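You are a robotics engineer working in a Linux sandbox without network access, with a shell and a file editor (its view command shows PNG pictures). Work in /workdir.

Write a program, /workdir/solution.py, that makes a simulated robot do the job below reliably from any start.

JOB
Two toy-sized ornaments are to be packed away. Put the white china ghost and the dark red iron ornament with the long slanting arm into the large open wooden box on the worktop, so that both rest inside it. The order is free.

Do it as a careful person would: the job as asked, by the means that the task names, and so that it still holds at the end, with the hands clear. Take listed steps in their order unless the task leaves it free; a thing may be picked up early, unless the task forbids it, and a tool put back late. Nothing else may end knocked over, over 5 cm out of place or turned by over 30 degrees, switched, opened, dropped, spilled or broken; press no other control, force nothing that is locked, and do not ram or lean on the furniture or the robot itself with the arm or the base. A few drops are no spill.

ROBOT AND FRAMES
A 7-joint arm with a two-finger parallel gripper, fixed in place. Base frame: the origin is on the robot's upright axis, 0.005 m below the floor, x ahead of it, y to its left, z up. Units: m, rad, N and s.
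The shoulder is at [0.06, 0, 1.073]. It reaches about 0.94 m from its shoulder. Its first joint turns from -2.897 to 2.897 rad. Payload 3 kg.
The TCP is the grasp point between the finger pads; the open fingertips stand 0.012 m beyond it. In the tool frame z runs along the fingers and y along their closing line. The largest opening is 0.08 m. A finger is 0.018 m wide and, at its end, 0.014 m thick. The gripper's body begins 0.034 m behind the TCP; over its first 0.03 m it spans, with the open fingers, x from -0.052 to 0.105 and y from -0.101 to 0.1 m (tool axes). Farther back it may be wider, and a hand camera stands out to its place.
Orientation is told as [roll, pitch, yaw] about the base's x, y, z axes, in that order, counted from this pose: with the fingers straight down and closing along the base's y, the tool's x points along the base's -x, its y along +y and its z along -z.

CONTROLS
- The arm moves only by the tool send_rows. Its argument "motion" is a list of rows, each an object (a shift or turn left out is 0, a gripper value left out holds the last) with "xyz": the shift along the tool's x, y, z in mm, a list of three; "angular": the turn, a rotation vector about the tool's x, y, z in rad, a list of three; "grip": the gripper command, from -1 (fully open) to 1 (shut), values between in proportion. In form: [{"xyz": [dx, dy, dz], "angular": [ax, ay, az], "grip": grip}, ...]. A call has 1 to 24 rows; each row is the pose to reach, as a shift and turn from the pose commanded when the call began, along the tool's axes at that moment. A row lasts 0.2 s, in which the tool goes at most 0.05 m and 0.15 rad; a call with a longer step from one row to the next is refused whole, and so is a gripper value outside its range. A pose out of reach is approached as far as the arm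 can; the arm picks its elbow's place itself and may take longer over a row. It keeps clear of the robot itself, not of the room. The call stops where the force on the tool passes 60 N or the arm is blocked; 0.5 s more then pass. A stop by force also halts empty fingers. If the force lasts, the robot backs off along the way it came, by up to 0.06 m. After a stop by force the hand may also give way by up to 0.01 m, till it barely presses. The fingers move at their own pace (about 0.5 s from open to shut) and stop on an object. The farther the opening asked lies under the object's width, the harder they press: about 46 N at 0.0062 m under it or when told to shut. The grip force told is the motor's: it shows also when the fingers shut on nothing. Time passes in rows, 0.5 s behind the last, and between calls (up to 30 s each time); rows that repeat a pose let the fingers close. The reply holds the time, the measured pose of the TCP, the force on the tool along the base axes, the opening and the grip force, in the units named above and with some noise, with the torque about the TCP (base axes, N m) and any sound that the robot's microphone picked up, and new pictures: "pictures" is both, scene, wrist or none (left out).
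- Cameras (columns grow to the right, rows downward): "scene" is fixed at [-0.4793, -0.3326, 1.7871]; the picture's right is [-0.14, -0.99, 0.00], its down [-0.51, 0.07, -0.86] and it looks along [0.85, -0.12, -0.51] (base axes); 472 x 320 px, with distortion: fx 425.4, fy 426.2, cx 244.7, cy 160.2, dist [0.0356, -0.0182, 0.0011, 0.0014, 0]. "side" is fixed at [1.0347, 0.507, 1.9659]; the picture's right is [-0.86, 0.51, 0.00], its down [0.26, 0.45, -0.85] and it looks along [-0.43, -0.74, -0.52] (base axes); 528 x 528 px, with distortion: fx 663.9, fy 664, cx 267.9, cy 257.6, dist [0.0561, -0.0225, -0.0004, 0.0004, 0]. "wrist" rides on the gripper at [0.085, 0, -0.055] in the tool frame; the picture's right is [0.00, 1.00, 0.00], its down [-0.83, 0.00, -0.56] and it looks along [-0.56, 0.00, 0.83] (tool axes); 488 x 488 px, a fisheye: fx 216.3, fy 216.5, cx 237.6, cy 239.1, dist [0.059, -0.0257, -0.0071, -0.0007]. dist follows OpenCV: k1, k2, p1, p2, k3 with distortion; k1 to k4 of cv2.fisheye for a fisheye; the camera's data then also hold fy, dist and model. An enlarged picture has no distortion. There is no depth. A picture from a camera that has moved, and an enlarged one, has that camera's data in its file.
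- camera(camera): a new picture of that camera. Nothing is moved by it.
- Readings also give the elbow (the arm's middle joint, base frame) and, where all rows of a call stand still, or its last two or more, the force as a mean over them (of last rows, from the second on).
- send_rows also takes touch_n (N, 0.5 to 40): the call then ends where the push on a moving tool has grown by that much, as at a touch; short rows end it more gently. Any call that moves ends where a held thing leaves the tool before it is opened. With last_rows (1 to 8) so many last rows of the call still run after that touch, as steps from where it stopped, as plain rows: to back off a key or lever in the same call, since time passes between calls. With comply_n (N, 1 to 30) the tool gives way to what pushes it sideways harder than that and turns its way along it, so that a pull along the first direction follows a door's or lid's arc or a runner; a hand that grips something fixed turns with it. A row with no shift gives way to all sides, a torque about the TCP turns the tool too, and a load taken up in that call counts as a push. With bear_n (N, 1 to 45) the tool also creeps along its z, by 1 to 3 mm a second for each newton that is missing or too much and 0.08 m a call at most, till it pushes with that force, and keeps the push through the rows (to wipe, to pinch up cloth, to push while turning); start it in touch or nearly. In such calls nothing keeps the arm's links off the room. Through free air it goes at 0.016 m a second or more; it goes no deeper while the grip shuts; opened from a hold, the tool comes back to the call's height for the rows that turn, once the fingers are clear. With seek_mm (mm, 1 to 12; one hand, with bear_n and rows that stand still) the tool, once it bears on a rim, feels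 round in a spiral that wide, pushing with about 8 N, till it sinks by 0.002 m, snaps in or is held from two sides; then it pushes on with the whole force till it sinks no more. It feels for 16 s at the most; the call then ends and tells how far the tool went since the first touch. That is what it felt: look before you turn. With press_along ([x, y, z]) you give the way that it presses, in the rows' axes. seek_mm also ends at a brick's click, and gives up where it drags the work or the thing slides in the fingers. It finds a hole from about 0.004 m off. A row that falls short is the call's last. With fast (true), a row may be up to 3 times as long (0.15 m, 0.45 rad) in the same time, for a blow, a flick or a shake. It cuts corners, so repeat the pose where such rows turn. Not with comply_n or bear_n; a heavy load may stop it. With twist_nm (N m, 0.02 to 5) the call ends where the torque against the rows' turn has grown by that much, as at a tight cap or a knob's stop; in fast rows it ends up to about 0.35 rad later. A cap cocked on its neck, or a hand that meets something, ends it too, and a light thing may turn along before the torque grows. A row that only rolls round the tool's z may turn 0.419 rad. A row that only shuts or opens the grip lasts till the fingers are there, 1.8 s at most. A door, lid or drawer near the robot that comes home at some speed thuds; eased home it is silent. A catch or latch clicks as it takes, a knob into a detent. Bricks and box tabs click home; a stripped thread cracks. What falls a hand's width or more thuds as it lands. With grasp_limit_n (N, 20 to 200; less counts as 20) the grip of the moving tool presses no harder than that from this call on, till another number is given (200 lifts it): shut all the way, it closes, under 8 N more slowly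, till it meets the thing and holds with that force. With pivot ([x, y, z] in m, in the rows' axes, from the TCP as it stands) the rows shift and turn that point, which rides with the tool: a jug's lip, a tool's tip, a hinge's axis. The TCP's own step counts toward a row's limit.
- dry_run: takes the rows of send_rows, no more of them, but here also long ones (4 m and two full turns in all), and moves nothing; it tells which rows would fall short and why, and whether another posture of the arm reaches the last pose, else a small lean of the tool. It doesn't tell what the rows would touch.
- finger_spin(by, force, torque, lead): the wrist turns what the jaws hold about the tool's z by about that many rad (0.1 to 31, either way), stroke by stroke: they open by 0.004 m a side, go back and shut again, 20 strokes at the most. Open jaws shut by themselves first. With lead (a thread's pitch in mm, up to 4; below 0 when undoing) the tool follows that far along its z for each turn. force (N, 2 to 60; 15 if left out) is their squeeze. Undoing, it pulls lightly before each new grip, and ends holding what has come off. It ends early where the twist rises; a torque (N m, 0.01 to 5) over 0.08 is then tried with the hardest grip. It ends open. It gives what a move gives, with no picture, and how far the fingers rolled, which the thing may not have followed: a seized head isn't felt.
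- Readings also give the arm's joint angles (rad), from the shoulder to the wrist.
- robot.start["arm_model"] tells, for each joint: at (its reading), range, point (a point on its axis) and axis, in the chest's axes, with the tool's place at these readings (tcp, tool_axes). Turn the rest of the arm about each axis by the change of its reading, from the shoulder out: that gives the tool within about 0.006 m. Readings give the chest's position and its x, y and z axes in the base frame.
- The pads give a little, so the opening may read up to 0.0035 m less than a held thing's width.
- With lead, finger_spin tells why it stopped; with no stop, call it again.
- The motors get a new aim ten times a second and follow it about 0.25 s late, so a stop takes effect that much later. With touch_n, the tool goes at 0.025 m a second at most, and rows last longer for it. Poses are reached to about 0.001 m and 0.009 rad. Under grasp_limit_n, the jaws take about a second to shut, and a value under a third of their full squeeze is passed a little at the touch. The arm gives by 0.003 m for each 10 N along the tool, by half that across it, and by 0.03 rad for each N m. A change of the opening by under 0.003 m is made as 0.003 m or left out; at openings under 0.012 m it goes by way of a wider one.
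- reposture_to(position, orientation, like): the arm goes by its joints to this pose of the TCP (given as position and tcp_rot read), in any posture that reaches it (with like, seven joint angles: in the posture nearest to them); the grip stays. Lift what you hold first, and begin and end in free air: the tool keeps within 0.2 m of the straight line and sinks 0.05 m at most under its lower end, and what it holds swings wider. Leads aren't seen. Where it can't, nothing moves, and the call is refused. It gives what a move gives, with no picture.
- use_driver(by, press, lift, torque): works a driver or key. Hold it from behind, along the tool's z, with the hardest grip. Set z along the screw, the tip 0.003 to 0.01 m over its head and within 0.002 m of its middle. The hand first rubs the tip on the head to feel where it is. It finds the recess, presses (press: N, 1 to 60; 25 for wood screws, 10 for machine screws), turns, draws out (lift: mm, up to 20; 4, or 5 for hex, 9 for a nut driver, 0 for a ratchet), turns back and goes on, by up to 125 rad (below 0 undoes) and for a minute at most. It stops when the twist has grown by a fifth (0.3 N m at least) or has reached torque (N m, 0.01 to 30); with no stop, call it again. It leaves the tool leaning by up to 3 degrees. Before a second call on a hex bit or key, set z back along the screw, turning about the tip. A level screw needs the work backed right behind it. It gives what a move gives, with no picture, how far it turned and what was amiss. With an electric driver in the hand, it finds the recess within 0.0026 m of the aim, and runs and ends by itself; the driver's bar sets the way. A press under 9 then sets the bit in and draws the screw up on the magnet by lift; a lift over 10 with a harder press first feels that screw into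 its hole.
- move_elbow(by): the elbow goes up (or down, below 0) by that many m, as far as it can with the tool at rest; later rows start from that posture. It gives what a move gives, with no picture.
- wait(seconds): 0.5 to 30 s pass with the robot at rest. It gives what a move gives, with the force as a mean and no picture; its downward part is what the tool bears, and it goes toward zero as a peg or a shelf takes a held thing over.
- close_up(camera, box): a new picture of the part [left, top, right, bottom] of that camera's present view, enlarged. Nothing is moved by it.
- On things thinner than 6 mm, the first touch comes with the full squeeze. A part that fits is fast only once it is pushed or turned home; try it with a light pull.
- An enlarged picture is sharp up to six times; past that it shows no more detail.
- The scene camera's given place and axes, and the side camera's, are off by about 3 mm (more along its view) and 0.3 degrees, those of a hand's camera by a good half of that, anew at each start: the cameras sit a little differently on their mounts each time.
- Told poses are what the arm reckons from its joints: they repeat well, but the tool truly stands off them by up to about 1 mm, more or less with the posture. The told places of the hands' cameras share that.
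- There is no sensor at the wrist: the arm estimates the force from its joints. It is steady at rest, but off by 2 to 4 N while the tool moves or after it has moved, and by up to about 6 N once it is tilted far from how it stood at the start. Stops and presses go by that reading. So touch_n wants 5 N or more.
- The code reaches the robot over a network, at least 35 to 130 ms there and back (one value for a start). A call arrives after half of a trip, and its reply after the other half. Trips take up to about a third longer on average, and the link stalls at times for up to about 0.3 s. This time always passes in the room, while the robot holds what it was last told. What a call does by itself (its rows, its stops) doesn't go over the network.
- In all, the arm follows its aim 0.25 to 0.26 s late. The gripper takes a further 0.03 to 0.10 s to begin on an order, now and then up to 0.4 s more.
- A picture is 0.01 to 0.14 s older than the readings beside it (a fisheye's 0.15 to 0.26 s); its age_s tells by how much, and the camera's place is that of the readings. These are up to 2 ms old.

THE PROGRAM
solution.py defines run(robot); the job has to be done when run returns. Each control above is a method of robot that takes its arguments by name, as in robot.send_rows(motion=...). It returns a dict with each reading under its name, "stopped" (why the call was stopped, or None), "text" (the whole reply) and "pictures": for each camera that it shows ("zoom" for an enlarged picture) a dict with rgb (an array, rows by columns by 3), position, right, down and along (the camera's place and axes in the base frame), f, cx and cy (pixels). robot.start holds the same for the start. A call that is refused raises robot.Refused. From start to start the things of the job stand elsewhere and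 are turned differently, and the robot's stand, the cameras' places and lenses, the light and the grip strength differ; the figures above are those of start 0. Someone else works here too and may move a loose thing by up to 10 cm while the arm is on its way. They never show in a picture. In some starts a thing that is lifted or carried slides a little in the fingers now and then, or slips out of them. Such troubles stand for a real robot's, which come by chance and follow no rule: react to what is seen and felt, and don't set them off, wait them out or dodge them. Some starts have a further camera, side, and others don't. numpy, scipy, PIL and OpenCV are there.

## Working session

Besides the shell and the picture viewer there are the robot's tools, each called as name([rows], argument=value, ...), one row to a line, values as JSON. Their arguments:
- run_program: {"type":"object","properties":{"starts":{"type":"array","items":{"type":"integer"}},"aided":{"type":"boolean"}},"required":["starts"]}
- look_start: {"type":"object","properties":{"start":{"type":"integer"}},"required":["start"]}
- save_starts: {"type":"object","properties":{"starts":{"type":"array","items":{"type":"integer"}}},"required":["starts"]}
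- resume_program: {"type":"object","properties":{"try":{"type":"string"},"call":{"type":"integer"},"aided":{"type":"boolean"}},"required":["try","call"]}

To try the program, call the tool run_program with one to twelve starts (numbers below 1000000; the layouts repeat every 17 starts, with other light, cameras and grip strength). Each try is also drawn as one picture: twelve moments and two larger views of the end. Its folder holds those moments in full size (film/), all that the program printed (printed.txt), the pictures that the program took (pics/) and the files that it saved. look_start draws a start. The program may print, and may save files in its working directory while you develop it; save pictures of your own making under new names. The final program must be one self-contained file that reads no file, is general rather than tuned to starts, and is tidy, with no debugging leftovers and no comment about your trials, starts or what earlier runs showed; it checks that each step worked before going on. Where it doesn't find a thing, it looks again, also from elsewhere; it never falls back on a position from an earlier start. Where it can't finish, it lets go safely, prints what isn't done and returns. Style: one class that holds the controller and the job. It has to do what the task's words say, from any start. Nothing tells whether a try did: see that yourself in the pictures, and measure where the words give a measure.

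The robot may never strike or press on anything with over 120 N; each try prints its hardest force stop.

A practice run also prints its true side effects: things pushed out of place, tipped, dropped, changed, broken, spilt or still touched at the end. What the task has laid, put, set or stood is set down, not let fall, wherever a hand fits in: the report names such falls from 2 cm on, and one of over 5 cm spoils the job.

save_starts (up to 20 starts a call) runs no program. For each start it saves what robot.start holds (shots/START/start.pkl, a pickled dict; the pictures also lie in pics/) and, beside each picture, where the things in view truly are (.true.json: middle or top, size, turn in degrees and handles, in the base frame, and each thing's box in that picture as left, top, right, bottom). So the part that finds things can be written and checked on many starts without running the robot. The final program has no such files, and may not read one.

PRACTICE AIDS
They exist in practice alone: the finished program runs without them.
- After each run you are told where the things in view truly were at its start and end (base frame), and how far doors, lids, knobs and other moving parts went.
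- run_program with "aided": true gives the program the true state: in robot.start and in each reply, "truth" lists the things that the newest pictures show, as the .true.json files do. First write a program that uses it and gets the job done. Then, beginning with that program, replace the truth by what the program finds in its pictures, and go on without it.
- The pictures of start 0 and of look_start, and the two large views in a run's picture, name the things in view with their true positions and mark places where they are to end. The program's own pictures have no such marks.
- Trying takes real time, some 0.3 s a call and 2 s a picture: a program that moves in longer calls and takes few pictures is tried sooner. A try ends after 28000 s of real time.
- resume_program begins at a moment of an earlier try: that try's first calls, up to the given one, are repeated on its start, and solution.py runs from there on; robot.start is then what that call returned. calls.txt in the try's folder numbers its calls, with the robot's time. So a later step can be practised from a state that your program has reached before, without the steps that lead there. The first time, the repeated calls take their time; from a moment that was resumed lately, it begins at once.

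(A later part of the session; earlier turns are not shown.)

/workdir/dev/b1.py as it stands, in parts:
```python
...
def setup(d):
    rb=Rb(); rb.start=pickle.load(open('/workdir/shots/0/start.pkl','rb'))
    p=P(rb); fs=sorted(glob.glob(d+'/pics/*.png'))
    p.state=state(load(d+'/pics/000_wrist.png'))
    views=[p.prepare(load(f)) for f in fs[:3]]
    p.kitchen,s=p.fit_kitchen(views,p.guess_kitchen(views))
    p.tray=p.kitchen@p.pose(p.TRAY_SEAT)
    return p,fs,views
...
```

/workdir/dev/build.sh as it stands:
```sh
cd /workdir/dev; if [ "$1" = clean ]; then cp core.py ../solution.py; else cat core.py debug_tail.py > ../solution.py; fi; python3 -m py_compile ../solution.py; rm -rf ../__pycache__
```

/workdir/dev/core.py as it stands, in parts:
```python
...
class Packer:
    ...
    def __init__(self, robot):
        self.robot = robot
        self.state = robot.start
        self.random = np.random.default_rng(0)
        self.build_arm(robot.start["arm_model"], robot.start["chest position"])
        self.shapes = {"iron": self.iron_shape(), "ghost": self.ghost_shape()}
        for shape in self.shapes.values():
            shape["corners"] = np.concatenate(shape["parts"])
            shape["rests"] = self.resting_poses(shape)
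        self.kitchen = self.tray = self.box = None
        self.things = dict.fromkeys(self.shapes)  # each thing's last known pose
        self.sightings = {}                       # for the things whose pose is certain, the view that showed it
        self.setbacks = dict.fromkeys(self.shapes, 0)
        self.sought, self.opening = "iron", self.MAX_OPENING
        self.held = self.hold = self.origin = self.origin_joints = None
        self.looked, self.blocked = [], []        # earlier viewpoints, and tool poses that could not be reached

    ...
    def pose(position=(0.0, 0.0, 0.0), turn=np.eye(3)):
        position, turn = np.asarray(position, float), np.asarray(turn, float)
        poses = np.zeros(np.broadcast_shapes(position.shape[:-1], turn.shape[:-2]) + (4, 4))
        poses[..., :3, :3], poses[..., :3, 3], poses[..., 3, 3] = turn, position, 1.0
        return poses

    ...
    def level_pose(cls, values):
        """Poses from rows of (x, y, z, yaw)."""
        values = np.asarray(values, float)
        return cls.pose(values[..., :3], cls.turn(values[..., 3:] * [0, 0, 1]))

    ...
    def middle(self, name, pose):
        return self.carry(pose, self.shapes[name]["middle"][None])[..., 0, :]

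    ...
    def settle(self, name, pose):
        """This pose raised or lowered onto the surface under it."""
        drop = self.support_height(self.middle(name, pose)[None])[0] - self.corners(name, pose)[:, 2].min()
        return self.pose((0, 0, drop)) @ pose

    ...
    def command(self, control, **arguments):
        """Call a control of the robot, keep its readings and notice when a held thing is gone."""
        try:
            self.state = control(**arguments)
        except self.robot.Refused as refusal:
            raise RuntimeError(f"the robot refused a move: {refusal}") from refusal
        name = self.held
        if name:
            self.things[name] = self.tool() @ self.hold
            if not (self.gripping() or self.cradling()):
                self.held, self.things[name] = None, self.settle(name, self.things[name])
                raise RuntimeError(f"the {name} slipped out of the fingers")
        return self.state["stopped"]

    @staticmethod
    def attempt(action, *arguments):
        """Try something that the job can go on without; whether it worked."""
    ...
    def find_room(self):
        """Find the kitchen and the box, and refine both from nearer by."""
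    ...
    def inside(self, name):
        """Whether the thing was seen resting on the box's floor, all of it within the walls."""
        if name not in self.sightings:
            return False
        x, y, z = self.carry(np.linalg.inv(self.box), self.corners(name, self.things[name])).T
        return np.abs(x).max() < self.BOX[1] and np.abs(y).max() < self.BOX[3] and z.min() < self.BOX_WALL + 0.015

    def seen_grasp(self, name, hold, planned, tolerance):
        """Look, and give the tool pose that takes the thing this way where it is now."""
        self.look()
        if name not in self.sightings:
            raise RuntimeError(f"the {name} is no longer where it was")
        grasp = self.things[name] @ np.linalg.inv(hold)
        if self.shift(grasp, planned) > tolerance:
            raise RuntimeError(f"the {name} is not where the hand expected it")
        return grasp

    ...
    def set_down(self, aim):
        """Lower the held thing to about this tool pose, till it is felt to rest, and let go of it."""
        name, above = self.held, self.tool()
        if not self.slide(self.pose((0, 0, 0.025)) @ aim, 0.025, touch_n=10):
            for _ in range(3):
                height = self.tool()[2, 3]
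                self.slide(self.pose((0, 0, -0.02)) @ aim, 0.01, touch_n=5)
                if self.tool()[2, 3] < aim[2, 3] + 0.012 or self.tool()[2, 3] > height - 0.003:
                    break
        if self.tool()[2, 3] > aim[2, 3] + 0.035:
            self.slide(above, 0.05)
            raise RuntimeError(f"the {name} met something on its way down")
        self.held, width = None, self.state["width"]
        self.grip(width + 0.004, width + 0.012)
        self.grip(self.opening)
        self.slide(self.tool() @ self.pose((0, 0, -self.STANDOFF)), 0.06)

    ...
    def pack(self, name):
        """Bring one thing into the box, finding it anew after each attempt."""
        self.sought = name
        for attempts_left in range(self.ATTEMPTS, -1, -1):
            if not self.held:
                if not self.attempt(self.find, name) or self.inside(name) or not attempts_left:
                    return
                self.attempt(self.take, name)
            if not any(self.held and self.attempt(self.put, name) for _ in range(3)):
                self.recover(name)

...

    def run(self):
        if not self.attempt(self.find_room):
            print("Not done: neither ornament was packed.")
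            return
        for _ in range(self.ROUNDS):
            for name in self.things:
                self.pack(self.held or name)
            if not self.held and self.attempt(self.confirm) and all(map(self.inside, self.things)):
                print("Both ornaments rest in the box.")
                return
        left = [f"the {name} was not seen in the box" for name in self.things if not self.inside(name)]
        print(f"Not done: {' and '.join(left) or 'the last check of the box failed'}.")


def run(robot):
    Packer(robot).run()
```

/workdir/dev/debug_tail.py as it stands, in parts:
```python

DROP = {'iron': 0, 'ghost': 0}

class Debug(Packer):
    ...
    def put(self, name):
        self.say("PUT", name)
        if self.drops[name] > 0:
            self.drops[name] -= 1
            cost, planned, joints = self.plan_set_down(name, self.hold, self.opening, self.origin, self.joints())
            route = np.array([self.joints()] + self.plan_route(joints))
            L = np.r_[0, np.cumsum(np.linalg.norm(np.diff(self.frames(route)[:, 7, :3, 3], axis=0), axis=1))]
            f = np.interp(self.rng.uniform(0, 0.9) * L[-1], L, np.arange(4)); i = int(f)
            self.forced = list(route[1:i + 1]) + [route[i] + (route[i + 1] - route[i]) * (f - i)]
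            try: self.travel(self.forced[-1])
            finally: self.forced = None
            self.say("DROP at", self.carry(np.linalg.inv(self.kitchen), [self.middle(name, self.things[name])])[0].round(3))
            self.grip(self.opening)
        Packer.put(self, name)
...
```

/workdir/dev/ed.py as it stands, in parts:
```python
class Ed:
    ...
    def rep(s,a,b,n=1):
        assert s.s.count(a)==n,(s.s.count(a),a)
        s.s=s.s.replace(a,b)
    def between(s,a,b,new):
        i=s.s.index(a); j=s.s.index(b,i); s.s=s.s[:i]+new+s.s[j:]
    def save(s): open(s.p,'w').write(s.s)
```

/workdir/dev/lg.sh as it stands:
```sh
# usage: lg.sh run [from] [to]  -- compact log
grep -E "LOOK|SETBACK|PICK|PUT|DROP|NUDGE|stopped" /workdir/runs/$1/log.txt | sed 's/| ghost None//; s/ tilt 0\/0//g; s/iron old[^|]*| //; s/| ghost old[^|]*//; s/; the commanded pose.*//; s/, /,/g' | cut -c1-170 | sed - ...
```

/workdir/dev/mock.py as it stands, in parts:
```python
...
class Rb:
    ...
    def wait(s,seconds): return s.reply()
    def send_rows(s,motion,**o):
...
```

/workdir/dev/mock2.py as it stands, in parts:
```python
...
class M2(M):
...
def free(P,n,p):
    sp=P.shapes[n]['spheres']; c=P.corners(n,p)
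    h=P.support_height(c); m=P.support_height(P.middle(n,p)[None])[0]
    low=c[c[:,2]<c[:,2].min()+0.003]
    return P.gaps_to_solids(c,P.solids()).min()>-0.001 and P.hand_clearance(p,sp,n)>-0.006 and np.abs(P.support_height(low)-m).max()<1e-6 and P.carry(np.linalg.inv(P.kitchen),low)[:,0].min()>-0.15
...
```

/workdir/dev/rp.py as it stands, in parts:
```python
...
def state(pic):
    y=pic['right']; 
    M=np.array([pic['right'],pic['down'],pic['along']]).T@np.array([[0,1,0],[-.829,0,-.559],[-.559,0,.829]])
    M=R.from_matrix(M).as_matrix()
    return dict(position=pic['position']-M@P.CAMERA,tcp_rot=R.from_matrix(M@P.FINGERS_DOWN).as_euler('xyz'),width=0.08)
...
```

```bash
cd /workdir/dev && cat mock.py && cat mock2.py && cat ed.py
```

```text
"""kinematic mock: truth-based perception, to test the planner"""
import sys,time
from fitroom import *
from core import Packer
from scipy.spatial.transform import Rotation as Ro
np.set_printoptions(precision=3,suppress=True,linewidth=200)
def tpose(t,P):
    if t['name'].startswith('antique'):
        return P.level_pose([*t['centre'][:2],t['foot_top_z'][0],np.radians(t['yaw']-90)])@P.pose((-0.0085,0,0))
    return P.level_pose([*t['centre'][:2],t['foot_top_z'][0],np.radians(t['yaw'])])
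class Rb:
    class Refused(Exception): pass
    def __init__(s,start): s.start=start; s.q=np.array(start['joint angles']); s.w=0.08; s.n=0; s.minc=(1,''); s.tag=''; s.tilt=0
    def reply(s,st=None):
        T=s.P.frames(s.q)[7]; s.n+=1
        return {'position':T[:3,3],'tcp_rot':Ro.from_matrix(T[:3,:3]@s.P.FINGERS_DOWN).as_euler('xyz'),'joint angles':s.q.copy(),'width':s.w,'grasp_force':46,'stopped':st}
    def check(s,qs,kind):
        P=s.P; f=P.frames(np.array(qs)); sp=P.hand(s.w)
        if P.held and kind=='travel': L=P.shapes[P.held]['spheres']; sp=np.r_[sp,np.c_[P.carry(P.hold,L[:,:3]),L[:,3]]]
        c=np.minimum(P.hand_clearance(f[:,7],sp,None if kind=='travel' else P.cur),P.link_clearance(f)).min()
        s.minc=min(s.minc,(round(float(c),3),kind+' '+s.tag))
        if P.held: s.tilt=max(s.tilt,np.degrees(np.arccos(np.clip(((f[:,7]@P.hold)[:,2,:3]@P.origin[2,:3]).min(),-1,1))))
    def reposture_to(s,position,orientation,like):
        s.check(np.linspace(s.q,like,20),'travel'); s.q=np.array(like); return s.reply()
    def wait(s,seconds): return s.reply()
    def send_rows(s,motion,**o):
        P=s.P; T=P.frames(s.q)[7]; qs=[]; st=None
        for r in motion:
            if 'grip' in r:
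                s.w=(1-r['grip'])*0.04
                if s.w<0.06 and P.things.get(P.cur) is not None: s.w=max(s.w,P.gw)
            G=T@P.pose(np.array(r.get('xyz',[0,0,0]))/1000,P.turn(r.get('angular',[0,0,0])))
            if P.held and 'touch_n' in o and P.corners(P.held,G@P.hold)[:,2].min()<P.box[2,3]+0.009: st='touch';break
            q,ok=P.solve(G[None],s.q[None],5); s.q=q[0]; qs.append(s.q)
            if not ok[0]: print('   SHORT')
        if qs: s.check(qs,'slide')
        return s.reply(st)
class M(Packer):
    cur=None
    def cradling(s): return False
    def match(s,*a): return 1
    def find_room(s): s.travel(s.plan_look(s.carry(s.kitchen,[(0.1,0.2,0.08)])[0],0.45)); s.look()
    def look(s):
        for n in s.things:
            if n!=s.held: s.sightings[n]={'position':s.carry(s.tool(),[s.CAMERA])[0]}
    def pick(s,n,*a): s.cur=n; s.robot.tag='pick '+n; Packer.pick(s,n,*a)
    def put(s,n): s.robot.tag='put '+n; Packer.put(s,n)
    def plan_grasp(s,n):
        plan=Packer.plan_grasp(s,n)
        if not plan: s.note+=f' {n}: NO GRASP;'; return None
        g,w,o,j=plan; s.gw=w
        s.note+=f" {n}: lean {np.degrees(np.arccos(-g[2,2])):.0f} roll {np.degrees(np.arcsin(g[2,1])):.0f} h {(np.linalg.inv(s.things[n])@g)[:3,3]} open {o:.3f} risk {s.grasp_risk(n,g[None],w,o)[0]:.1f};"
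        return plan
    def nudge(s,n):
        s.cur=n; s.robot.tag='nudge '+n; s.gw=0
        Packer.nudge(s,n); s.things[n]=s.pose(0.7*s.push)@s.things[n]
    def plan_nudge(s,n):
        l,j=Packer.plan_nudge(s,n); s.push=l[4,:3,3]-l[3,:3,3]
        s.note+=f" nudge {s.push@s.kitchen[:3,:3]} lean {np.degrees(np.arccos(-l[3,2,2])):.0f} at {(np.linalg.inv(s.things[n])@l[3])[:3,3]};"
        return l,j
def setup(i):
    s,t=truth(i); r=Rb(s); P=M(r); r.P=P; P.note=''
    views=[P.prepare(p) for p in s['pictures'].values()]
    P.kitchen=P.fit_kitchen(views,P.guess_kitchen(views))[0]; P.kitchen[2,3]=t['fruit crate']['foot_top_z'][0]
    P.tray=P.kitchen@P.pose(P.TRAY_SEAT); P.box=tpose(t['fruit crate'],P); P.things={'iron':tpose(t['antique stirrer ornament'],P),'ghost':tpose(t['china ghost ornament'],P)}
    return r,P
if __name__=='__main__':
    for i in map(int,sys.argv[1:]):
        r,P=setup(i); t0=time.time(); P.run()
        print(i,f'{time.time()-t0:.0f}s calls {r.n} min {r.minc} tilt {r.tilt:.0f}',P.note,flush=True)
"""mock with random shifts (mode s) or random fallen poses (mode f)"""
from mock import *
class M2(M):
    def look(s):
        for n in s.things:
            if n==s.sought and s.things[n] is None: s.things[n]=s.true[n]
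            if n!=s.held and s.things[n] is not None: s.sightings[n]={'position':s.carry(s.tool(),[s.CAMERA])[0]}
def free(P,n,p):
    sp=P.shapes[n]['spheres']; c=P.corners(n,p)
    h=P.support_height(c); m=P.support_height(P.middle(n,p)[None])[0]
    low=c[c[:,2]<c[:,2].min()+0.003]
    return P.gaps_to_solids(c,P.solids()).min()>-0.001 and P.hand_clearance(p,sp,n)>-0.006 and np.abs(P.support_height(low)-m).max()<1e-6 and P.carry(np.linalg.inv(P.kitchen),low)[:,0].min()>-0.15
def make(mode,seed):
    r,P=setup(seed%17); P.__class__=M2; g=np.random.default_rng(seed); txt=''
    for n in P.things:
        for _ in range(2000):
            if mode=='s':
                a=g.uniform(0,6.3); p=P.pose(g.uniform(0.04,0.1)*np.array([np.cos(a),np.sin(a),0]))@P.things[n]@P.level_pose([0,0,0,g.uniform(-.5,.5)])
            else:
                f=g.uniform(); m=(1-f)*P.middle(n,P.things[n])+f*P.box[:3,3]+g.normal(0,0.05,3); m[2]=P.support_height(m[None])[0]
                R=P.shapes[n]['rests']; p=P.level_pose([*m,g.uniform(0,6.3)])@R[g.integers(1,len(R))]
                if abs(m[2]-P.box[2,3]-P.BOX_WALL)<1e-6: continue
            if free(P,n,p): P.things[n]=p; break
        txt+=f" {n}@{P.carry(np.linalg.inv(P.kitchen),[P.middle(n,P.things[n])])[0].round(2)}"
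    P.true=dict(P.things)
    if mode=='s': P.things['ghost']=None
    return r,P,txt
if __name__=='__main__':
    import io,contextlib,collections
    for seed in range(int(sys.argv[2]),int(sys.argv[3])):
        r,P,txt=make(sys.argv[1],seed); t0=time.time(); P.ROUNDS=1; b=io.StringIO()
        with contextlib.redirect_stdout(b): P.run()
        L=b.getvalue().split('\n')[:-1]
        print(seed,'OK' if L[-1].startswith('Both') else 'FAIL',f'{time.time()-t0:.0f}s min {r.minc} tilt {r.tilt:.0f} nudges {P.note.count("nudge")}',*((txt,dict(collections.Counter(L[:-1]))) if len(L)>1 or 'nudge' in P.note else ()),flush=True)
class Ed:
    def __init__(s,p): s.p=p; s.s=open(p).read()
    def rep(s,a,b,n=1):
        assert s.s.count(a)==n,(s.s.count(a),a)
        s.s=s.s.replace(a,b)
    def between(s,a,b,new):
        i=s.s.index(a); j=s.s.index(b,i); s.s=s.s[:i]+new+s.s[j:]
    def save(s): open(s.p,'w').write(s.s)
```

```bash
cd /workdir/dev && export OMP_NUM_THREADS=1 OPENBLAS_NUM_THREADS=1 && python3 - <<'E'
from ed import Ed
e=Ed('core.py')
e.rep('''        self.setbacks = dict.fromkeys(self.shapes, 0)
''','''        self.setbacks = dict.fromkeys(self.shapes, 0)
        self.dropped, self.fallen = set(), set()  # the things that ever slipped out, and those not set down since
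''')
e.rep('''                self.held, self.things[name] = None, self.settle(name, self.things[name])
''','''                self.held, self.things[name] = None, self.settle(name, self.things[name])
                self.dropped.add(name)
                self.fallen.add(name)
''')
e.rep('''    def seen_grasp(self''','''    def packed(self, name):
        """Whether the thing rests in the box and was set down there, not let fall."""
        return self.inside(name) and name not in self.fallen

    def seen_grasp(self''')
e.rep('''        self.held, width = None, self.state["width"]
''','''        self.held, width = None, self.state["width"]
        self.fallen.discard(name)
''')
e.rep('or self.inside(name) or not attempts_left','or self.packed(name) or not attempts_left')
e.between('    def run(self):','\n\ndef run(robot)','''    def report(self, done):
        """Print which things fell on the way, and what is done or not."""
        for name in sorted(self.dropped):
            print(f"The {name} fell on the way and should be checked for damage.")
        left = [f"the {name} {'fell into the box, and was not set down' if self.inside(name) else 'is not in the box'}"
                for name in self.things if not self.packed(name)]
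        print("Both ornaments rest in the box." if done else
              f"Not done: {'; '.join(left) or 'the last check of the box failed'}.")

    def run(self):
        done = False
        for _ in range(self.ROUNDS if self.attempt(self.find_room) else 0):
            for name in self.things:
                self.pack(self.held or name)
            done = not self.held and self.attempt(self.confirm) and all(map(self.packed, self.things))
            if done:
                break
        self.report(done)
''')
e.between('    def report(self, done):','    def run(self):','''    def report(self, done):
        """Print which things fell on the way, and what is done or not."""
        for name in self.things:
            if name in self.dropped:
                print(f"The {name} fell on the way and should be checked for damage.")
            if not self.inside(name):
                print(f"Not done: the {name} was not seen in the box.")
            elif name in self.fallen:
                print(f"Not done: the {name} lies in the box as it fell; it could not be set down.")
        print("Both ornaments rest in the box." if done else "The job could not be confirmed as done.")

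''')
e.save()
E
awk 'length>120' core.py
cat > mock3.py <<'E'
"""mock: a thing fallen into the box"""
from mock2 import *
import io,contextlib,collections
def make3(seed,n):
    r,P=setup(seed%17); P.__class__=M2; g=np.random.default_rng(seed); P.true=dict(P.things)
    if n=='ghost':
        P.find_room(); P.pack('iron'); P.note=''; r.minc=(1,'')
    R=P.shapes[n]['rests']
    while True:
        p=P.box@P.level_pose([g.uniform(-.19,.19),g.uniform(-.13,.13),0.01,g.uniform(0,6.3)])@R[g.integers(0,len(R)) if n=='iron' else int(g.uniform()<0.85)]
        if free(P,n,p): break
    if g.uniform()<0.6:
        a=g.uniform(0,6.3); d=np.array([np.cos(a),np.sin(a),0])
        for _ in range(150):
            m=P.middle(n,p); q=P.pose(m+0.002*d+g.normal(0,0.003,3)*(1,1,0))@P.level_pose([0,0,0,g.normal(0,.05)])@P.pose(-m)@p
            if free(P,n,q): p=q
    P.things[n]=p; P.fallen.add(n); P.sightings.pop(n,None)
    B=np.linalg.inv(P.box)
    return r,P,' '.join(f"{k}@{P.middle(k,B@v).round(2)} z{(B@v)[:3,2 if k=='ghost' else 0].round(1)}" for k,v in P.things.items() if k in (n,'iron'))
if __name__=='__main__':
    for seed in (range(int(sys.argv[2]),int(sys.argv[3])) if ',' not in sys.argv[2] else map(int,sys.argv[2].strip(',').split(','))):
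        b=io.StringIO(); n=sys.argv[1]
        with contextlib.redirect_stdout(b):
            r,P,txt=make3(seed,n); t0=time.time(); P.ATTEMPTS=4; P.attempt(P.confirm); P.pack(n)
        L=b.getvalue().split('\n')[:-1]
        print(seed,'OK' if P.packed(n) else 'FAIL',f'{time.time()-t0:.0f}s nudges {P.note.count("nudge")}',*((txt,{k[9:40]:v for k,v in collections.Counter(L).items()}) if L or 'nudge' in P.note else ()),flush=True)
E
(timeout 560 python3 mock3.py ghost 0 24 > m3a.txt 2>&1 & timeout 560 python3 mock3.py iron 0 24 > m3b.txt 2>&1; wait); cat m3a.txt; echo; cat m3b.txt
```

```text
0 OK 2s nudges 0
1 OK 4s nudges 0
2 OK 11s nudges 3 iron@[-0.09  0.    0.06] z[-0.5  0.9  0. ] ghost@[-0.12  0.11  0.04] z[ 1.   0.1 -0.2] {}
3 OK 4s nudges 0
4 OK 7s nudges 1 iron@[-0.09 -0.    0.06] z[-0.5  0.9  0. ] ghost@[ 0.04 -0.03  0.04] z[ 0.2 -1.  -0.2] {}
5 OK 6s nudges 1 iron@[0.12 0.   0.06] z[-0.3 -1.  -0. ] ghost@[-0.16  0.06  0.04] z[-0.2 -1.  -0.2] {}
6 OK 3s nudges 0
7 OK 9s nudges 2 iron@[-0.09  0.    0.06] z[ 0.6 -0.8  0. ] ghost@[-0.08  0.1   0.04] z[ 1.  -0.1 -0.2] {}
8 OK 7s nudges 2 iron@[-0.09 -0.    0.06] z[-0.5 -0.9  0. ] ghost@[-0.07 -0.07  0.04] z[-0.6 -0.8 -0.2] {}
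9 OK 9s nudges 2 iron@[ 0.09 -0.    0.06] z[ 0.6 -0.8 -0. ] ghost@[-0.13  0.1   0.04] z[ 1.   0.2 -0.2] {}
10 OK 4s nudges 0
11 OK 10s nudges 2 iron@[ 0.09 -0.    0.06] z[ 0.4  0.9 -0. ] ghost@[-0.06  0.02  0.04] z[ 0.2  1.  -0.2] {}
12 OK 8s nudges 2 iron@[-0.09 -0.    0.06] z[-0.4 -0.9  0. ] ghost@[-0.06 -0.07  0.04] z[-0.6 -0.8 -0.2] {}
13 OK 11s nudges 1 iron@[ 0.12 -0.    0.06] z[ 0.3 -1.  -0. ] ghost@[-0.1   0.07  0.04] z[ 0.9 -0.3 -0.2] {}
14 OK 7s nudges 1 iron@[0.09 0.   0.06] z[-0.7 -0.7 -0. ] ghost@[-0.01  0.02  0.04] z[-0.2 -1.  -0.2] {}
15 OK 4s nudges 0
16 OK 4s nudges 0
17 OK 8s nudges 2 iron@[-0.09 -0.    0.06] z[-0.4 -0.9  0. ] ghost@[-0.05 -0.1   0.04] z[-1.  -0.2 -0.2] {}
18 OK 3s nudges 0
19 OK 4s nudges 0
20 OK 5s nudges 1 iron@[ 0.12 -0.    0.06] z[-0.3  0.9 -0. ] ghost@[0.03 0.11 0.04] z[ 1.   0.1 -0.2] {}
21 OK 4s nudges 0
22 OK 9s nudges 2 iron@[0.12 0.   0.06] z[-0.3 -1.  -0. ] ghost@[0.05 0.09 0.04] z[ 0.9  0.4 -0.2] {}
23 OK 4s nudges 0

0 OK 3s nudges 0
1 OK 3s nudges 0
2 OK 4s nudges 0
3 OK 4s nudges 0
4 OK 4s nudges 0
5 OK 11s nudges 1 iron@[-0.1  -0.02  0.03] z[ 1.  -0.1 -0. ] {}
6 OK 4s nudges 0
7 OK 3s nudges 0
8 OK 3s nudges 0
9 OK 3s nudges 0
10 OK 3s nudges 0
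11 OK 3s nudges 0
12 OK 3s nudges 0
13 OK 3s nudges 0
14 OK 12s nudges 1 iron@[0.05 0.01 0.08] z[ 0.1 -0.6 -0.8] {}
15 OK 3s nudges 0
16 OK 3s nudges 0
17 OK 3s nudges 0
18 OK 3s nudges 0
19 OK 3s nudges 0
20 OK 3s nudges 0
21 OK 9s nudges 1 iron@[0.11 0.03 0.03] z[-0.3 -1.  -0. ] {}
22 OK 3s nudges 0
23 OK 4s nudges 0
```

```bash
cd /workdir/dev && cp core.py core_v9.py && sed -i "s/DROP = {'iron': 0, 'ghost': 0}/DROP = {'iron': 1, 'ghost': 1}/; s/self.rng.uniform(0, 0.9)/self.rng.uniform(0.72, 0.99)/" debug_tail.py && bash build.sh
```

```text
(no output)
```

run_program(starts=[40,41,42,43,44,45,46,47], aided=true)

```text
start 40: the program ran to its end; ended at 234 s after 159 calls; force stops 0; side effects: ghost ornament was dropped, not set down; china ghost ornament was let fall 19 cm into its place; picture: runs/024_start40/film.png
truly, at the start (base frame, m): china ghost ornament middle [0.645, 0.233, 1.272], turned -23.0 degrees; fruit crate middle [0.166, 0.565, 0.946], turned 175.0 degrees; antique stirrer ornament middle [0.511, 0.355, 0.955], turned -55.0 degrees; iron spider ornament middle [0.489, 0.519, 1.491], turned 49.0 degrees
truly, at the end (base frame, m): china ghost ornament middle [0.21, 0.53, 0.938], turned -87.0 degrees; fruit crate middle [0.167, 0.564, 0.946], turned 175.0 degrees; antique stirrer ornament middle [0.079, 0.61, 0.933], turned -57.0 degrees; driftwood ornament middle [0.242, 0.806, 1.608], turned 49.0 degrees; iron spider ornament middle [0.489, 0.519, 1.491], turned 49.0 degrees
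truly, parts that move: microwave door turns from 0 (shut) to 100 (open) degrees: 0 at the start, 0 to 0 on the way, 0 at the end; cutlery chest top drawer slides from 0 (shut) to 360 (open) mm: 0 at the start, 0 to 0 on the way, 0 at the end; cutlery chest second drawer slides from 0 (shut) to 360 (open) mm: 0 at the start, 0 to 0 on the way, 0 at the end; baking cupboard right drawer slides from 0 (shut) to 360 (open) mm: 0 at the start, 0 to 0 on the way, 0 at the end; microwave turntable turns from 0 (shut) to 360 (open) degrees: 0 at the start, 0 to 0 on the way, 0 at the end
Setback: the iron slipped out of the fingers.
Setback: the iron slipped out of the fingers.
Setback: the ghost slipped out of the fingers.
The iron fell on the way and should be checked for damage.
The ghost fell on the way and should be checked for damage.
Both ornaments rest in the box.

start 41: the program ran to its end; ended at 290 s after 185 calls; force stops 0; side effects: old beater was dropped, not set down; antique stirrer ornament was let fall 8 cm into its place; picture: runs/024_start41/film.png
truly, at the start (base frame, m): china ghost ornament middle [0.664, 0.251, 1.284], turned -97.0 degrees; fruit crate middle [0.361, 0.675, 0.958], turned 11.0 degrees; antique stirrer ornament middle [0.325, 0.232, 0.968], turned -129.0 degrees; iron spider ornament middle [0.531, 0.559, 1.504], turned 44.0 degrees
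truly, at the end (base frame, m): china ghost ornament middle [0.437, 0.662, 0.95], turned 118.0 degrees; fruit crate middle [0.36, 0.677, 0.958], turned 11.0 degrees; antique stirrer ornament middle [0.282, 0.63, 0.977], turned 146.0 degrees; baking cupboard right drawer middle [0.101, 0.716, 0.769], slid to 0.0 (shut 0.0, open 0.36); driftwood ornament middle [0.308, 0.865, 1.62], turned 44.0 degrees
truly, parts that move: microwave door turns from 0 (shut) to 100 (open) degrees: 0 at the start, 0 to 0 on the way, 0 at the end; cutlery chest top drawer slides from 0 (shut) to 360 (open) mm: 0 at the start, 0 to 0 on the way, 0 at the end; cutlery chest second drawer slides from 0 (shut) to 360 (open) mm: 0 at the start, 0 to 0 on the way, 0 at the end; baking cupboard right drawer slides from 0 (shut) to 360 (open) mm: 0 at the start, 0 to 0 on the way, 0 at the end; microwave turntable turns from 0 (shut) to 360 (open) degrees: 0 at the start, 0 to 0 on the way, 0 at the end
Setback: the iron slipped out of the fingers.
Setback: the ghost slipped out of the fingers.
The iron fell on the way and should be checked for damage.
The ghost fell on the way and should be checked for damage.
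Both ornaments rest in the box.

start 42: the program ran to its end; ended at 304 s after 181 calls; force stops 0; side effects: none; picture: runs/024_start42/film.png
truly, at the start (base frame, m): china ghost ornament middle [0.692, -0.318, 1.286], turned -70.0 degrees; fruit crate middle [0.647, 0.299, 0.96], turned -56.0 degrees; antique stirrer ornament middle [0.481, -0.124, 0.969], turned 169.0 degrees; iron spider ornament middle [0.799, 0.045, 1.505], turned 5.0 degrees; little wooden tray middle [0.681, -0.297, 1.23], turned -85.0 degrees
truly, at the end (base frame, m): china ghost ornament middle [0.627, 0.346, 0.951], turned 126.0 degrees; fruit crate middle [0.645, 0.298, 0.96], turned -57.0 degrees; antique stirrer ornament middle [0.695, 0.226, 0.947], turned 98.0 degrees; driftwood ornament middle [0.815, 0.424, 1.621], turned 5.0 degrees; iron spider ornament middle [0.799, 0.045, 1.505], turned 5.0 degrees
truly, parts that move: microwave door turns from 0 (shut) to 100 (open) degrees: 0 at the start, 0 to 0 on the way, 0 at the end; cutlery chest top drawer slides from 0 (shut) to 360 (open) mm: 0 at the start, 0 to 0 on the way, 0 at the end; pan cupboard drawer slides from 0 (shut) to 360 (open) mm: 58.2 at the start, 58.2 to 58.2 on the way, 58.2 at the end; cutlery chest second drawer slides from 0 (shut) to 360 (open) mm: 0 at the start, 0 to 0 on the way, 0 at the end; baking cupboard right drawer slides from 0 (shut) to 360 (open) mm: 0 at the start, 0 to 0 on the way, 0 at the end; microwave turntable turns from 0 (shut) to 360 (open) degrees: 0 at the start, 0 to 0 on the way, 0 at the end; microwave timer dial turns from 0 (shut) to 240 (open) degrees: 0 at the start, 0 to 0 on the way, 0 at the end
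Setback: the iron slipped out of the fingers.
Setback: the ghost slipped out of the fingers.
The iron fell on the way and should be checked for damage.
The ghost fell on the way and should be checked for damage.
Both ornaments rest in the box.

start 43: the program ran to its end; ended at 358 s after 220 calls; force stops 0; side effects: none; picture: runs/024_start43/film.png
truly, at the start (base frame, m): china ghost ornament middle [0.655, 0.16, 1.286], turned -61.0 degrees; fruit crate middle [0.323, 0.646, 0.96], turned 168.0 degrees; antique stirrer ornament middle [0.521, 0.36, 0.969], turned 146.0 degrees
truly, at the end (base frame, m): china ghost ornament middle [0.387, 0.645, 0.952], turned -1.0 degrees; fruit crate middle [0.323, 0.645, 0.96], turned 168.0 degrees; antique stirrer ornament middle [0.238, 0.664, 0.978], turned -160.0 degrees; driftwood ornament middle [0.355, 0.809, 1.622], turned 40.0 degrees; iron spider ornament middle [0.556, 0.488, 1.505], turned 40.0 degrees
truly, parts that move: cutlery chest top drawer slides from 0 (shut) to 360 (open) mm: 0 at the start, 0 to 0 on the way, 0 at the end; microwave door turns from 0 (shut) to 100 (open) degrees: 0 at the start, 0 to 0 on the way, 0 at the end; cutlery chest second drawer slides from 0 (shut) to 360 (open) mm: 0 at the start, 0 to 0 on the way, 0 at the end; baking cupboard right drawer slides from 0 (shut) to 360 (open) mm: 0 at the start, 0 to 0 on the way, 0 at the end; microwave turntable turns from 0 (shut) to 360 (open) degrees: 0 at the start, 0 to 0 on the way, 0 at the end
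Setback: the iron slipped out of the fingers.
Setback: the ghost slipped out of the fingers.
Setback: the ghost is no longer where it was.
Setback: the ghost is no longer where it was.
Setback: the ghost is no longer where it was.
Setback: the ghost is no longer where it was.
The iron fell on the way and should be checked for damage.
The ghost fell on the way and should be checked for damage.
Both ornaments rest in the box.

start 44: the program ran to its end; ended at 205 s after 138 calls; force stops 0; side effects: none; picture: runs/024_start44/film.png
truly, at the start (base frame, m): china ghost ornament middle [0.276, -0.63, 1.276], turned 153.0 degrees; fruit crate middle [0.791, -0.326, 0.95], turned -130.0 degrees; antique stirrer ornament middle [0.44, -0.265, 0.96], turned -56.0 degrees; iron spider ornament middle [0.604, -0.466, 1.496], turned -39.0 degrees
truly, at the end (base frame, m): china ghost ornament middle [0.77, -0.268, 0.979], turned -118.0 degrees; fruit crate middle [0.79, -0.325, 0.95], turned -131.0 degrees; antique stirrer ornament middle [0.699, -0.421, 0.969], turned 45.0 degrees; driftwood ornament middle [0.878, -0.205, 1.612], turned -39.0 degrees; china pitcher middle [0.984, 0.04, 1.563], turned -19.0 degrees
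truly, parts that move: microwave door turns from 0 (shut) to 100 (open) degrees: 0 at the start, 0 to 0 on the way, 0 at the end; cutlery chest top drawer slides from 0 (shut) to 360 (open) mm: 0 at the start, 0 to 0 on the way, 0 at the end; baking cupboard right drawer slides from 0 (shut) to 360 (open) mm: 0 at the start, 0 to 0 on the way, 0 at the end; cutlery chest second drawer slides from 0 (shut) to 360 (open) mm: 0 at the start, 0 to 0 on the way, 0 at the end; microwave turntable turns from 0 (shut) to 360 (open) degrees: 0 at the start, 0 to 0 on the way, -0 at the end
Setback: the iron slipped out of the fingers.
Setback: the ghost slipped out of the fingers.
The iron fell on the way and should be checked for damage.
The ghost fell on the way and should be checked for damage.
Both ornaments rest in the box.

start 45: the program ran to its end; ended at 198 s after 133 calls; force stops 0; side effects: old beater was dropped, not set down; antique stirrer ornament was let fall 8 cm into its place; picture: runs/024_start45/film.png
truly, at the start (base frame, m): china ghost ornament middle [0.601, 0.36, 1.29], turned -94.0 degrees; fruit crate middle [0.252, 0.786, 0.964], turned -36.0 degrees; antique stirrer ornament middle [0.332, 0.355, 0.973], turned 44.0 degrees
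truly, at the end (base frame, m): china ghost ornament middle [0.168, 0.766, 0.993], turned -12.0 degrees; fruit crate middle [0.252, 0.786, 0.964], turned -36.0 degrees; antique stirrer ornament middle [0.312, 0.713, 0.982], turned 104.0 degrees; iron spider ornament middle [0.481, 0.693, 1.509], turned 39.0 degrees
truly, parts that move: microwave door turns from 0 (shut) to 100 (open) degrees: 0 at the start, 0 to 0 on the way, 0 at the end; cutlery chest top drawer slides from 0 (shut) to 360 (open) mm: 62.1 at the start, 62.1 to 62.1 on the way, 62.1 at the end; pan cupboard drawer slides from 0 (shut) to 360 (open) mm: 0 at the start, 0 to 0 on the way, 0 at the end; cutlery chest second drawer slides from 0 (shut) to 360 (open) mm: 0 at the start, 0 to 0 on the way, 0 at the end; baking cupboard right drawer slides from 0 (shut) to 360 (open) mm: 0 at the start, 0 to 0 on the way, 0 at the end; microwave turntable turns from 0 (shut) to 360 (open) degrees: 0 at the start, 0 to 0 on the way, 0 at the end
Setback: the iron slipped out of the fingers.
Setback: the ghost slipped out of the fingers.
The iron fell on the way and should be checked for damage.
The ghost fell on the way and should be checked for damage.
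Both ornaments rest in the box.

start 46: the program ran to its end; ended at 339 s after 237 calls; force stops 0; side effects: none; picture: runs/024_start46/film.png
truly, at the start (base frame, m): china ghost ornament middle [0.678, 0.156, 1.272], turned 22.0 degrees; fruit crate middle [0.21, 0.607, 0.946], turned 49.0 degrees; antique stirrer ornament middle [0.478, 0.378, 0.956], turned -36.0 degrees; iron spider ornament middle [0.54, 0.537, 1.492], turned 46.0 degrees; little wooden tray middle [0.674, 0.2, 1.216], turned -44.0 degrees; birch cone ornament middle [0.712, 0.427, 1.626], turned 46.0 degrees
truly, at the end (base frame, m): china ghost ornament middle [0.29, 0.696, 0.975], turned -56.0 degrees; fruit crate middle [0.21, 0.608, 0.946], turned 49.0 degrees; antique stirrer ornament middle [0.148, 0.585, 0.933], turned 115.0 degrees; driftwood ornament middle [0.305, 0.834, 1.608], turned 46.0 degrees; iron spider ornament middle [0.54, 0.537, 1.492], turned 46.0 degrees
truly, parts that move: microwave door turns from 0 (shut) to 100 (open) degrees: 0 at the start, 0 to 0 on the way, 0 at the end; baking cupboard right drawer slides from 0 (shut) to 360 (open) mm: 29.9 at the start, 29.9 to 29.9 on the way, 29.9 at the end; cutlery chest top drawer slides from 0 (shut) to 360 (open) mm: 0 at the start, 0 to 0 on the way, 0 at the end; cutlery chest second drawer slides from 0 (shut) to 360 (open) mm: 0 at the start, 0 to 0 on the way, 0 at the end; microwave turntable turns from 0 (shut) to 360 (open) degrees: 0 at the start, 0 to 0 on the way, 0 at the end; microwave timer dial turns from 0 (shut) to 240 (open) degrees: 0 at the start, 0 to 0 on the way, 0 at the end
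Setback: the iron slipped out of the fingers.
Setback: the iron slipped out of the fingers.
Setback: the iron slipped out of the fingers.
Setback: the iron slipped out of the fingers.
Setback: the iron slipped out of the fingers.
Setback: the ghost slipped out of the fingers.
The iron fell on the way and should be checked for damage.
The ghost fell on the way and should be checked for damage.
Both ornaments rest in the box.

start 47: the program ran to its end; ended at 240 s after 160 calls; force stops 0; side effects: none; picture: runs/024_start47/film.png
truly, at the start (base frame, m): china ghost ornament middle [0.731, 0.075, 1.274], turned 110.0 degrees; fruit crate middle [0.32, 0.558, 0.948], turned -119.0 degrees; antique stirrer ornament middle [0.522, 0.113, 0.958], turned -57.0 degrees; iron spider ornament middle [0.619, 0.392, 1.493], turned 44.0 degrees; birch cone ornament middle [0.787, 0.276, 1.628], turned 44.0 degrees; little wooden tray middle [0.741, 0.051, 1.218], turned -46.0 degrees
truly, at the end (base frame, m): china ghost ornament middle [0.379, 0.62, 0.94], turned -18.0 degrees; fruit crate middle [0.32, 0.558, 0.948], turned -119.0 degrees; antique stirrer ornament middle [0.279, 0.472, 0.967], turned 28.0 degrees; driftwood ornament middle [0.394, 0.697, 1.61], turned 44.0 degrees; china pitcher middle [0.165, 0.833, 1.561], turned 64.0 degrees
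truly, parts that move: microwave door turns from 0 (shut) to 100 (open) degrees: 0 at the start, 0 to 0 on the way, 0 at the end; cutlery chest top drawer slides from 0 (shut) to 360 (open) mm: 0 at the start, 0 to 0 on the way, 0 at the end; cutlery chest second drawer slides from 0 (shut) to 360 (open) mm: 0 at the start, 0 to 0 on the way, 0 at the end; pan cupboard drawer slides from 0 (shut) to 360 (open) mm: 33.2 at the start, 33.2 to 33.2 on the way, 33.2 at the end; baking cupboard right drawer slides from 0 (shut) to 360 (open) mm: 0 at the start, 0 to 0 on the way, 0 at the end; microwave turntable turns from 0 (shut) to 360 (open) degrees: 0 at the start, 0 to 0 on the way, 0 at the end
Setback: the iron slipped out of the fingers.
Setback: the ghost slipped out of the fingers.
The iron fell on the way and should be checked for damage.
The ghost fell on the way and should be checked for damage.
Both ornaments rest in the box.
```

```bash
cd /workdir && bash dev/build.sh clean; for s in 45 41 40; do echo "== $s"; n=$(grep -n "^DROP" runs/024_start$s/log.txt | cut -d: -f1 | if [ $s = 40 ]; then tail -1; else head -1; fi); tail -n +$n runs/024_start$s/log.txt | grep -vE "^[0-9.]+ call   " | head -24 | sed 's/mean force.*//; s/; the commanded.*//; s/| ghost None//' | cut -c1-165; done
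```

```text
== 45
DROP at [0.118 0.331 0.174]
   !! the iron slipped out of the fingers
48.5 call 1  [0.304, 0.7, 1.126] F [-0.3, -0.6, -0.4] w 0.08 0.0   
SETBACK the iron slipped out of the fingers
50.1 call 2 15 [0.305, 0.7, 1.146] F [-1.6, -0.6, -1.6] w 0.08 0.1  
  LOOK 5: iron new q0.97 d0.30 k[0.12, 0.33, 0.06] e[1, 0, -1] tilt 0/0  | box e[1, 1, -3] tilt 0/0
PICK iron lean 12 roll -6 h [ 0.006 -0.     0.087] open 0.080 risk 0.0
  LOOK 6: iron new q0.96 d0.20 k[0.12, 0.33, 0.06] e[1, 1, -1] tilt 0/0  | box e[2, 2, -3] tilt 0/0
64.7 call 10 8 [0.3, 0.697, 1.058] F [-0.5, -0.9, -0.9] w 0.08 0.0  
  LOOK 7: iron new q0.96 d0.16 k[0.12, 0.33, 0.06] e[0, 1, -1] tilt 0/0  | box e[2, 2, -3] tilt 0/0
68.7 call 9 8 [0.306, 0.703, 1.014] F [-0.4, -0.7, 0.4] w 0.08 0.0  
  LOOK 8: iron new q0.96 d0.13 k[0.12, 0.33, 0.06] e[-1, 1, 0] tilt 0/0  | box e[2, 2, -3] tilt 0/0
76.2 call 3  [0.305, 0.703, 1.014] F [-0.7, 0.3, 0.7] w 0.0272 1.0   
77.4 call 2  [0.305, 0.703, 1.014] F [-0.6, -3.3, 1.0] w 0.0268 38.8   
79.0 call 5  [0.306, 0.703, 1.059] F [-1.7, -0.7, -8.9] w 0.0267 38.4  
PUT iron
  LOOK 9: iron held q0.95 d0.13 e[1, 1, -1] tilt 0/0  | box e[3, 4, -3] tilt 0/0
88.1 call 17 10 [0.31, 0.711, 1.039] F [-0.5, -1.2, -9.8] w 0.0267 38.8  
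91.7 call 23 5 [0.31, 0.712, 1.014] F [-1.7, -2.2, -7.3] w 0.0267 37.8  stopped in row 15: the force on the tool changed by as much as was asked
92.8 call 2  [0.31, 0.712, 1.015] F [-0.1, -0.2, 0.8] w 0.0388 0.1   
93.8 call 1  [0.31, 0.712, 1.015] F [-0.3, 0.0, 0.8] w 0.0798 0.0   
95.9 call 8  [0.297, 0.699, 1.103] F [-0.7, -0.9, -1.1] w 0.0798 0.1  
  LOOK 10: iron new q0.97 d0.20 k[0.13, 0.34, 0.06] e[0, 0, -2] tilt 0/0  | box e[1, 3, -3] tilt 0/0
100.4 call 7 15 [0.297, 0.699, 1.162] F [-2.3, -3.4, -0.9] w 0.0798 0.1  
== 41
DROP at [0.128 0.454 0.173]
   !! the iron slipped out of the fingers
42.7 call 1  [0.276, 0.647, 1.122] F [-0.4, 1.2, 1.5] w 0.0798 0.1   
SETBACK the iron slipped out of the fingers
44.4 call 2 15 [0.276, 0.647, 1.142] F [-0.7, -0.5, -0.5] w 0.0798 0.1  
  LOOK 5: iron new q0.94 d0.31 k[0.18, 0.52, 0.06] e[1, -1, 0] tilt 0/0  | box e[3, -3, 0] tilt 0/0
PICK iron lean 21 roll -7 h [ 0.006 -0.     0.087] open 0.080 risk 0.0
  LOOK 6: iron new q0.96 d0.20 k[0.18, 0.52, 0.06] e[2, -1, 0] tilt 0/0  | box e[3, -3, 0] tilt 0/0
60.2 call 10 8 [0.261, 0.723, 1.051] F [-1.7, 0.7, 2.3] w 0.0798 0.1  
  LOOK 7: iron new q0.95 d0.16 k[0.18, 0.52, 0.06] e[2, -1, 1] tilt 0/0  | box e[3, -3, 0] tilt 0/0
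64.3 call 9 8 [0.269, 0.737, 1.011] F [1.0, 0.7, 1.1] w 0.0798 0.0  
  LOOK 8: iron new q0.95 d0.13 k[0.18, 0.52, 0.06] e[2, -1, 1] tilt 0/0  | box e[3, -3, 0] tilt 0/0
67.7 call 3  [0.268, 0.738, 1.011] F [1.0, 2.4, 1.8] w 0.0272 2.1   
68.9 call 2  [0.269, 0.737, 1.011] F [-0.2, 2.9, 1.6] w 0.0266 51.3   
70.5 call 5  [0.269, 0.737, 1.056] F [-0.1, 1.3, -5.5] w 0.0266 51.6  
PUT iron
  LOOK 9: iron held q0.78 d0.13 e[1, 1, 2] tilt 0/0  | box e[3, -3, 0] tilt 0/0
79.9 call 17 10 [0.28, 0.628, 1.035] F [0.9, 1.8, -4.5] w 0.0266 51.1  
83.6 call 23 5 [0.281, 0.629, 1.011] F [-0.6, 1.2, -4.4] w 0.0266 50.9  stopped in row 15: the force on the tool changed by as much as was asked
84.8 call 2  [0.28, 0.629, 1.011] F [-1.0, 1.2, 2.0] w 0.0386 0.0   
85.8 call 1  [0.28, 0.629, 1.011] F [-0.7, 1.3, 2.0] w 0.0798 0.2   
88.0 call 8  [0.272, 0.596, 1.095] F [1.0, 2.0, 0.3] w 0.0798 0.1  
  LOOK 10: iron new q0.96 d0.20 k[0.12, 0.43, 0.06] e[2, 0, 2] tilt 0/0  | box e[3, -3, 0] tilt 0/0
92.7 call 7 15 [0.272, 0.597, 1.155] F [0.3, 1.0, -0.4] w 0.0798 0.1  
== 40
DROP at [0.187 0.359 0.219]
   !! the ghost slipped out of the fingers
180.8 call 1  [0.34, 0.562, 1.169] F [1.4, -0.3, 1.5] w 0.08 0.0   
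SETBACK the ghost slipped out of the fingers
  LOOK 20: iron old q0.90 d0.50 e[4, -4, 1] tilt 106/106 | ghost new q0.86 d0.33 k[0.06, 0.39, 0.04] e[0, -1, 0] tilt 100/100 | box e[1, -1, 0] tilt 0/0
PICK ghost lean 21 roll 21 h [-0.004 -0.001  0.065] open 0.067 risk 2.4
188.9 call 1  [0.412, 0.439, 1.127] F [0.2, 1.7, 0.8] w 0.0669 0.1   
  LOOK 21: iron new q0.91 d0.29 k[0.05, 0.59, 0.04] e[3, -3, 2] tilt 105/106 | ghost new q0.87 d0.16 k[0.06, 0.39, 0.04] e[0, -1, 0] tilt 100/100 | box e[1, -1, 0] t
197.3 call 10 8 [0.219, 0.513, 0.984] F [-0.8, 0.6, 1.4] w 0.0669 0.2  
  LOOK 22: iron old q0.00 d0.27 e[3, -3, 2] tilt 105/106 | ghost new q0.80 d0.12 k[0.06, 0.39, 0.04] e[1, -1, 4] tilt 100/100 | box e[1, -1, 0] tilt 0/0
201.7 call 9 8 [0.216, 0.497, 0.946] F [0.1, -0.1, 0.5] w 0.0669 0.0  
  LOOK 23: iron old q0.00 d0.26 e[3, -3, 2] tilt 105/106 | ghost new q0.63 d0.09 k[0.06, 0.4, 0.04] e[2, 4, 5] tilt 100/100 | box e[1, -1, 0] tilt 0/0
205.7 call 3  [0.216, 0.497, 0.946] F [0.2, 0.0, 0.4] w 0.0586 23.1   
206.7 call 2  [0.216, 0.497, 0.946] F [0.3, -0.1, 0.4] w 0.0582 45.5   
208.2 call 5  [0.215, 0.497, 0.991] F [0.5, 0.5, -0.2] w 0.0582 45.7  
PUT ghost
  LOOK 24: iron old q0.00 d0.29 e[3, -3, 2] tilt 105/106 | ghost held q0.51 d0.09 e[1, 1, 3] tilt 100/100 | box e[1, -1, 0] tilt 0/0
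217.5 call 17 10 [0.211, 0.531, 0.967] F [-0.1, 0.2, -0.3] w 0.0582 45.5  
220.8 call 23 5 [0.211, 0.532, 0.946] F [-0.4, 0.2, 1.6] w 0.0582 45.4  stopped in row 14: the force on the tool changed by as much as was asked
222.1 call 2  [0.211, 0.532, 0.946] F [-0.3, 0.0, 1.3] w 0.0701 0.1   
222.9 call 1  [0.211, 0.532, 0.946] F [-0.3, 0.0, 1.3] w 0.0672 0.0   
225.0 call 8  [0.211, 0.564, 1.03] F [-0.4, -0.4, 0.9] w 0.0672 0.2  
  LOOK 25: iron new q0.94 d0.27 k[0.05, 0.59, 0.03] e[1, -2, 1] tilt 105/106 | ghost new q0.93 d0.16 k[0.08, 0.42, 0.04] e[0, 0, 3] tilt 100/100 | box e[1, -1, 0] ti
232.5 call 1  [0.164, 0.563, 1.24] F [0.0, 0.0, 1.0] w 0.08 0.1   
```

```bash
cd /workdir/dev && sed -i "s/DROP = {'iron': 1, 'ghost': 1}/DROP = {'iron': 0, 'ghost': 0}/" debug_tail.py && bash build.sh && cat >> ../solution.py <<'E'


_run = run
def run(robot):
    robot.send_rows(motion=[{"xyz": [0, 0, -20 * k], "grip": -1} for k in (1, 2, 3, 4, 5)])
    s = robot.wait(seconds=0.5)
    robot.start.update({k: v for k, v in s.items() if k != "pictures"})
    robot.start["pictures"] = {c: robot.camera(camera=c)["pictures"][c] for c in ("scene", "side", "wrist")}
    p = Debug(robot); p.fallen.add("ghost"); p.dropped.add("ghost"); p.run()
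E
for s in 42 43 44 46 47; do echo "== $s"; grep -E "^DROP|LOOK|NUDGE" ../runs/024_start$s/log.txt | grep -A1 ^DROP | sed 's/e\[[^]]*\]//g; s/| box.*//' | cut -c1-150; done
```

```text
== 42
DROP at [0.11  0.309 0.194]
  LOOK 4: iron new q0.93 d0.33 k[0.12, 0.38, 0.03]  tilt 106/106 | ghost None 
--
DROP at [0.154 0.51  0.184]
  LOOK 14: iron new q0.86 d0.33 k[0.17, 0.4, 0.03]  tilt 106/106 | ghost new q0.92 d0.36 k[0.23, 0.48, 0.04]  tilt 100/89 
== 43
DROP at [0.104 0.472 0.187]
  LOOK 5: iron new q0.96 d0.37 k[0.22, 0.49, 0.06]  tilt 0/0 | ghost None 
--
DROP at [0.086 0.31  0.227]
  LOOK 15: iron new q0.95 d0.41 k[0.13, 0.56, 0.06]  tilt 0/0 | ghost new q0.96 d0.29 k[0.02, 0.23, 0.03]  tilt 100/100 
== 44
DROP at [0.279 0.36  0.167]
  LOOK 5: iron new q0.95 d0.28 k[0.26, 0.35, 0.06]  tilt 2/0 | ghost None 
--
DROP at [0.296 0.402 0.187]
  LOOK 15: iron new q0.90 d0.34 k[0.29, 0.31, 0.06]  tilt 0/0 | ghost new q0.94 d0.29 k[0.28, 0.4, 0.06]  tilt 0/0 
== 46
DROP at [0.115 0.373 0.2  ]
  LOOK 31: iron new q0.92 d0.28 k[0.02, 0.53, 0.03]  tilt 106/106 | ghost new q0.90 d0.28 k[0.09, 0.41, 0.05]  tilt 1/0 
== 47
DROP at [0.039 0.437 0.21 ]
  LOOK 5: iron new q0.95 d0.30 k[0.05, 0.43, 0.06]  tilt 0/0 | ghost None 
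--
DROP at [0.169 0.428 0.192]
  LOOK 15: iron new q0.95 d0.25 k[0.06, 0.52, 0.06]  tilt 2/0 | ghost new q0.96 d0.29 k[0.12, 0.44, 0.03]  tilt 100/100 
```

resume_program(try="023_start308", call=66, aided=true)

```text
start 308: the program ran to its end; ended at 293 s after 130 calls; force stops 0; side effects: ghost ornament was dropped, not set down; china ghost ornament was let fall 13 cm into its place; picture: runs/025_start308/film.png
truly, at the start (base frame, m): china ghost ornament middle [0.692, 0.179, 1.28], turned -58.0 degrees; fruit crate middle [0.353, 0.636, 0.954], turned 111.0 degrees; antique stirrer ornament middle [0.608, 0.403, 0.963], turned -55.0 degrees; iron spider ornament middle [0.541, 0.508, 1.499], turned 44.0 degrees
truly, at the end (base frame, m): china ghost ornament middle [0.339, 0.708, 0.945], turned -155.0 degrees; fruit crate middle [0.353, 0.636, 0.954], turned 111.0 degrees; antique stirrer ornament middle [0.38, 0.544, 0.972], turned -42.0 degrees; driftwood ornament middle [0.315, 0.812, 1.616], turned 44.0 degrees
truly, parts that move: cutlery chest top drawer slides from 0 (shut) to 360 (open) mm: 0 at the start, 0 to 0 on the way, 0 at the end; microwave door turns from 0 (shut) to 100 (open) degrees: 0 at the start, 0 to 0 on the way, 0 at the end; cutlery chest second drawer slides from 0 (shut) to 360 (open) mm: 0 at the start, 0 to 0 on the way, 0 at the end; baking cupboard right drawer slides from 0 (shut) to 360 (open) mm: 0 at the start, 0 to 0 on the way, 0 at the end
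Setback: the ghost slipped out of the fingers.
The ghost fell on the way and should be checked for damage.
Both ornaments rest in the box.
```

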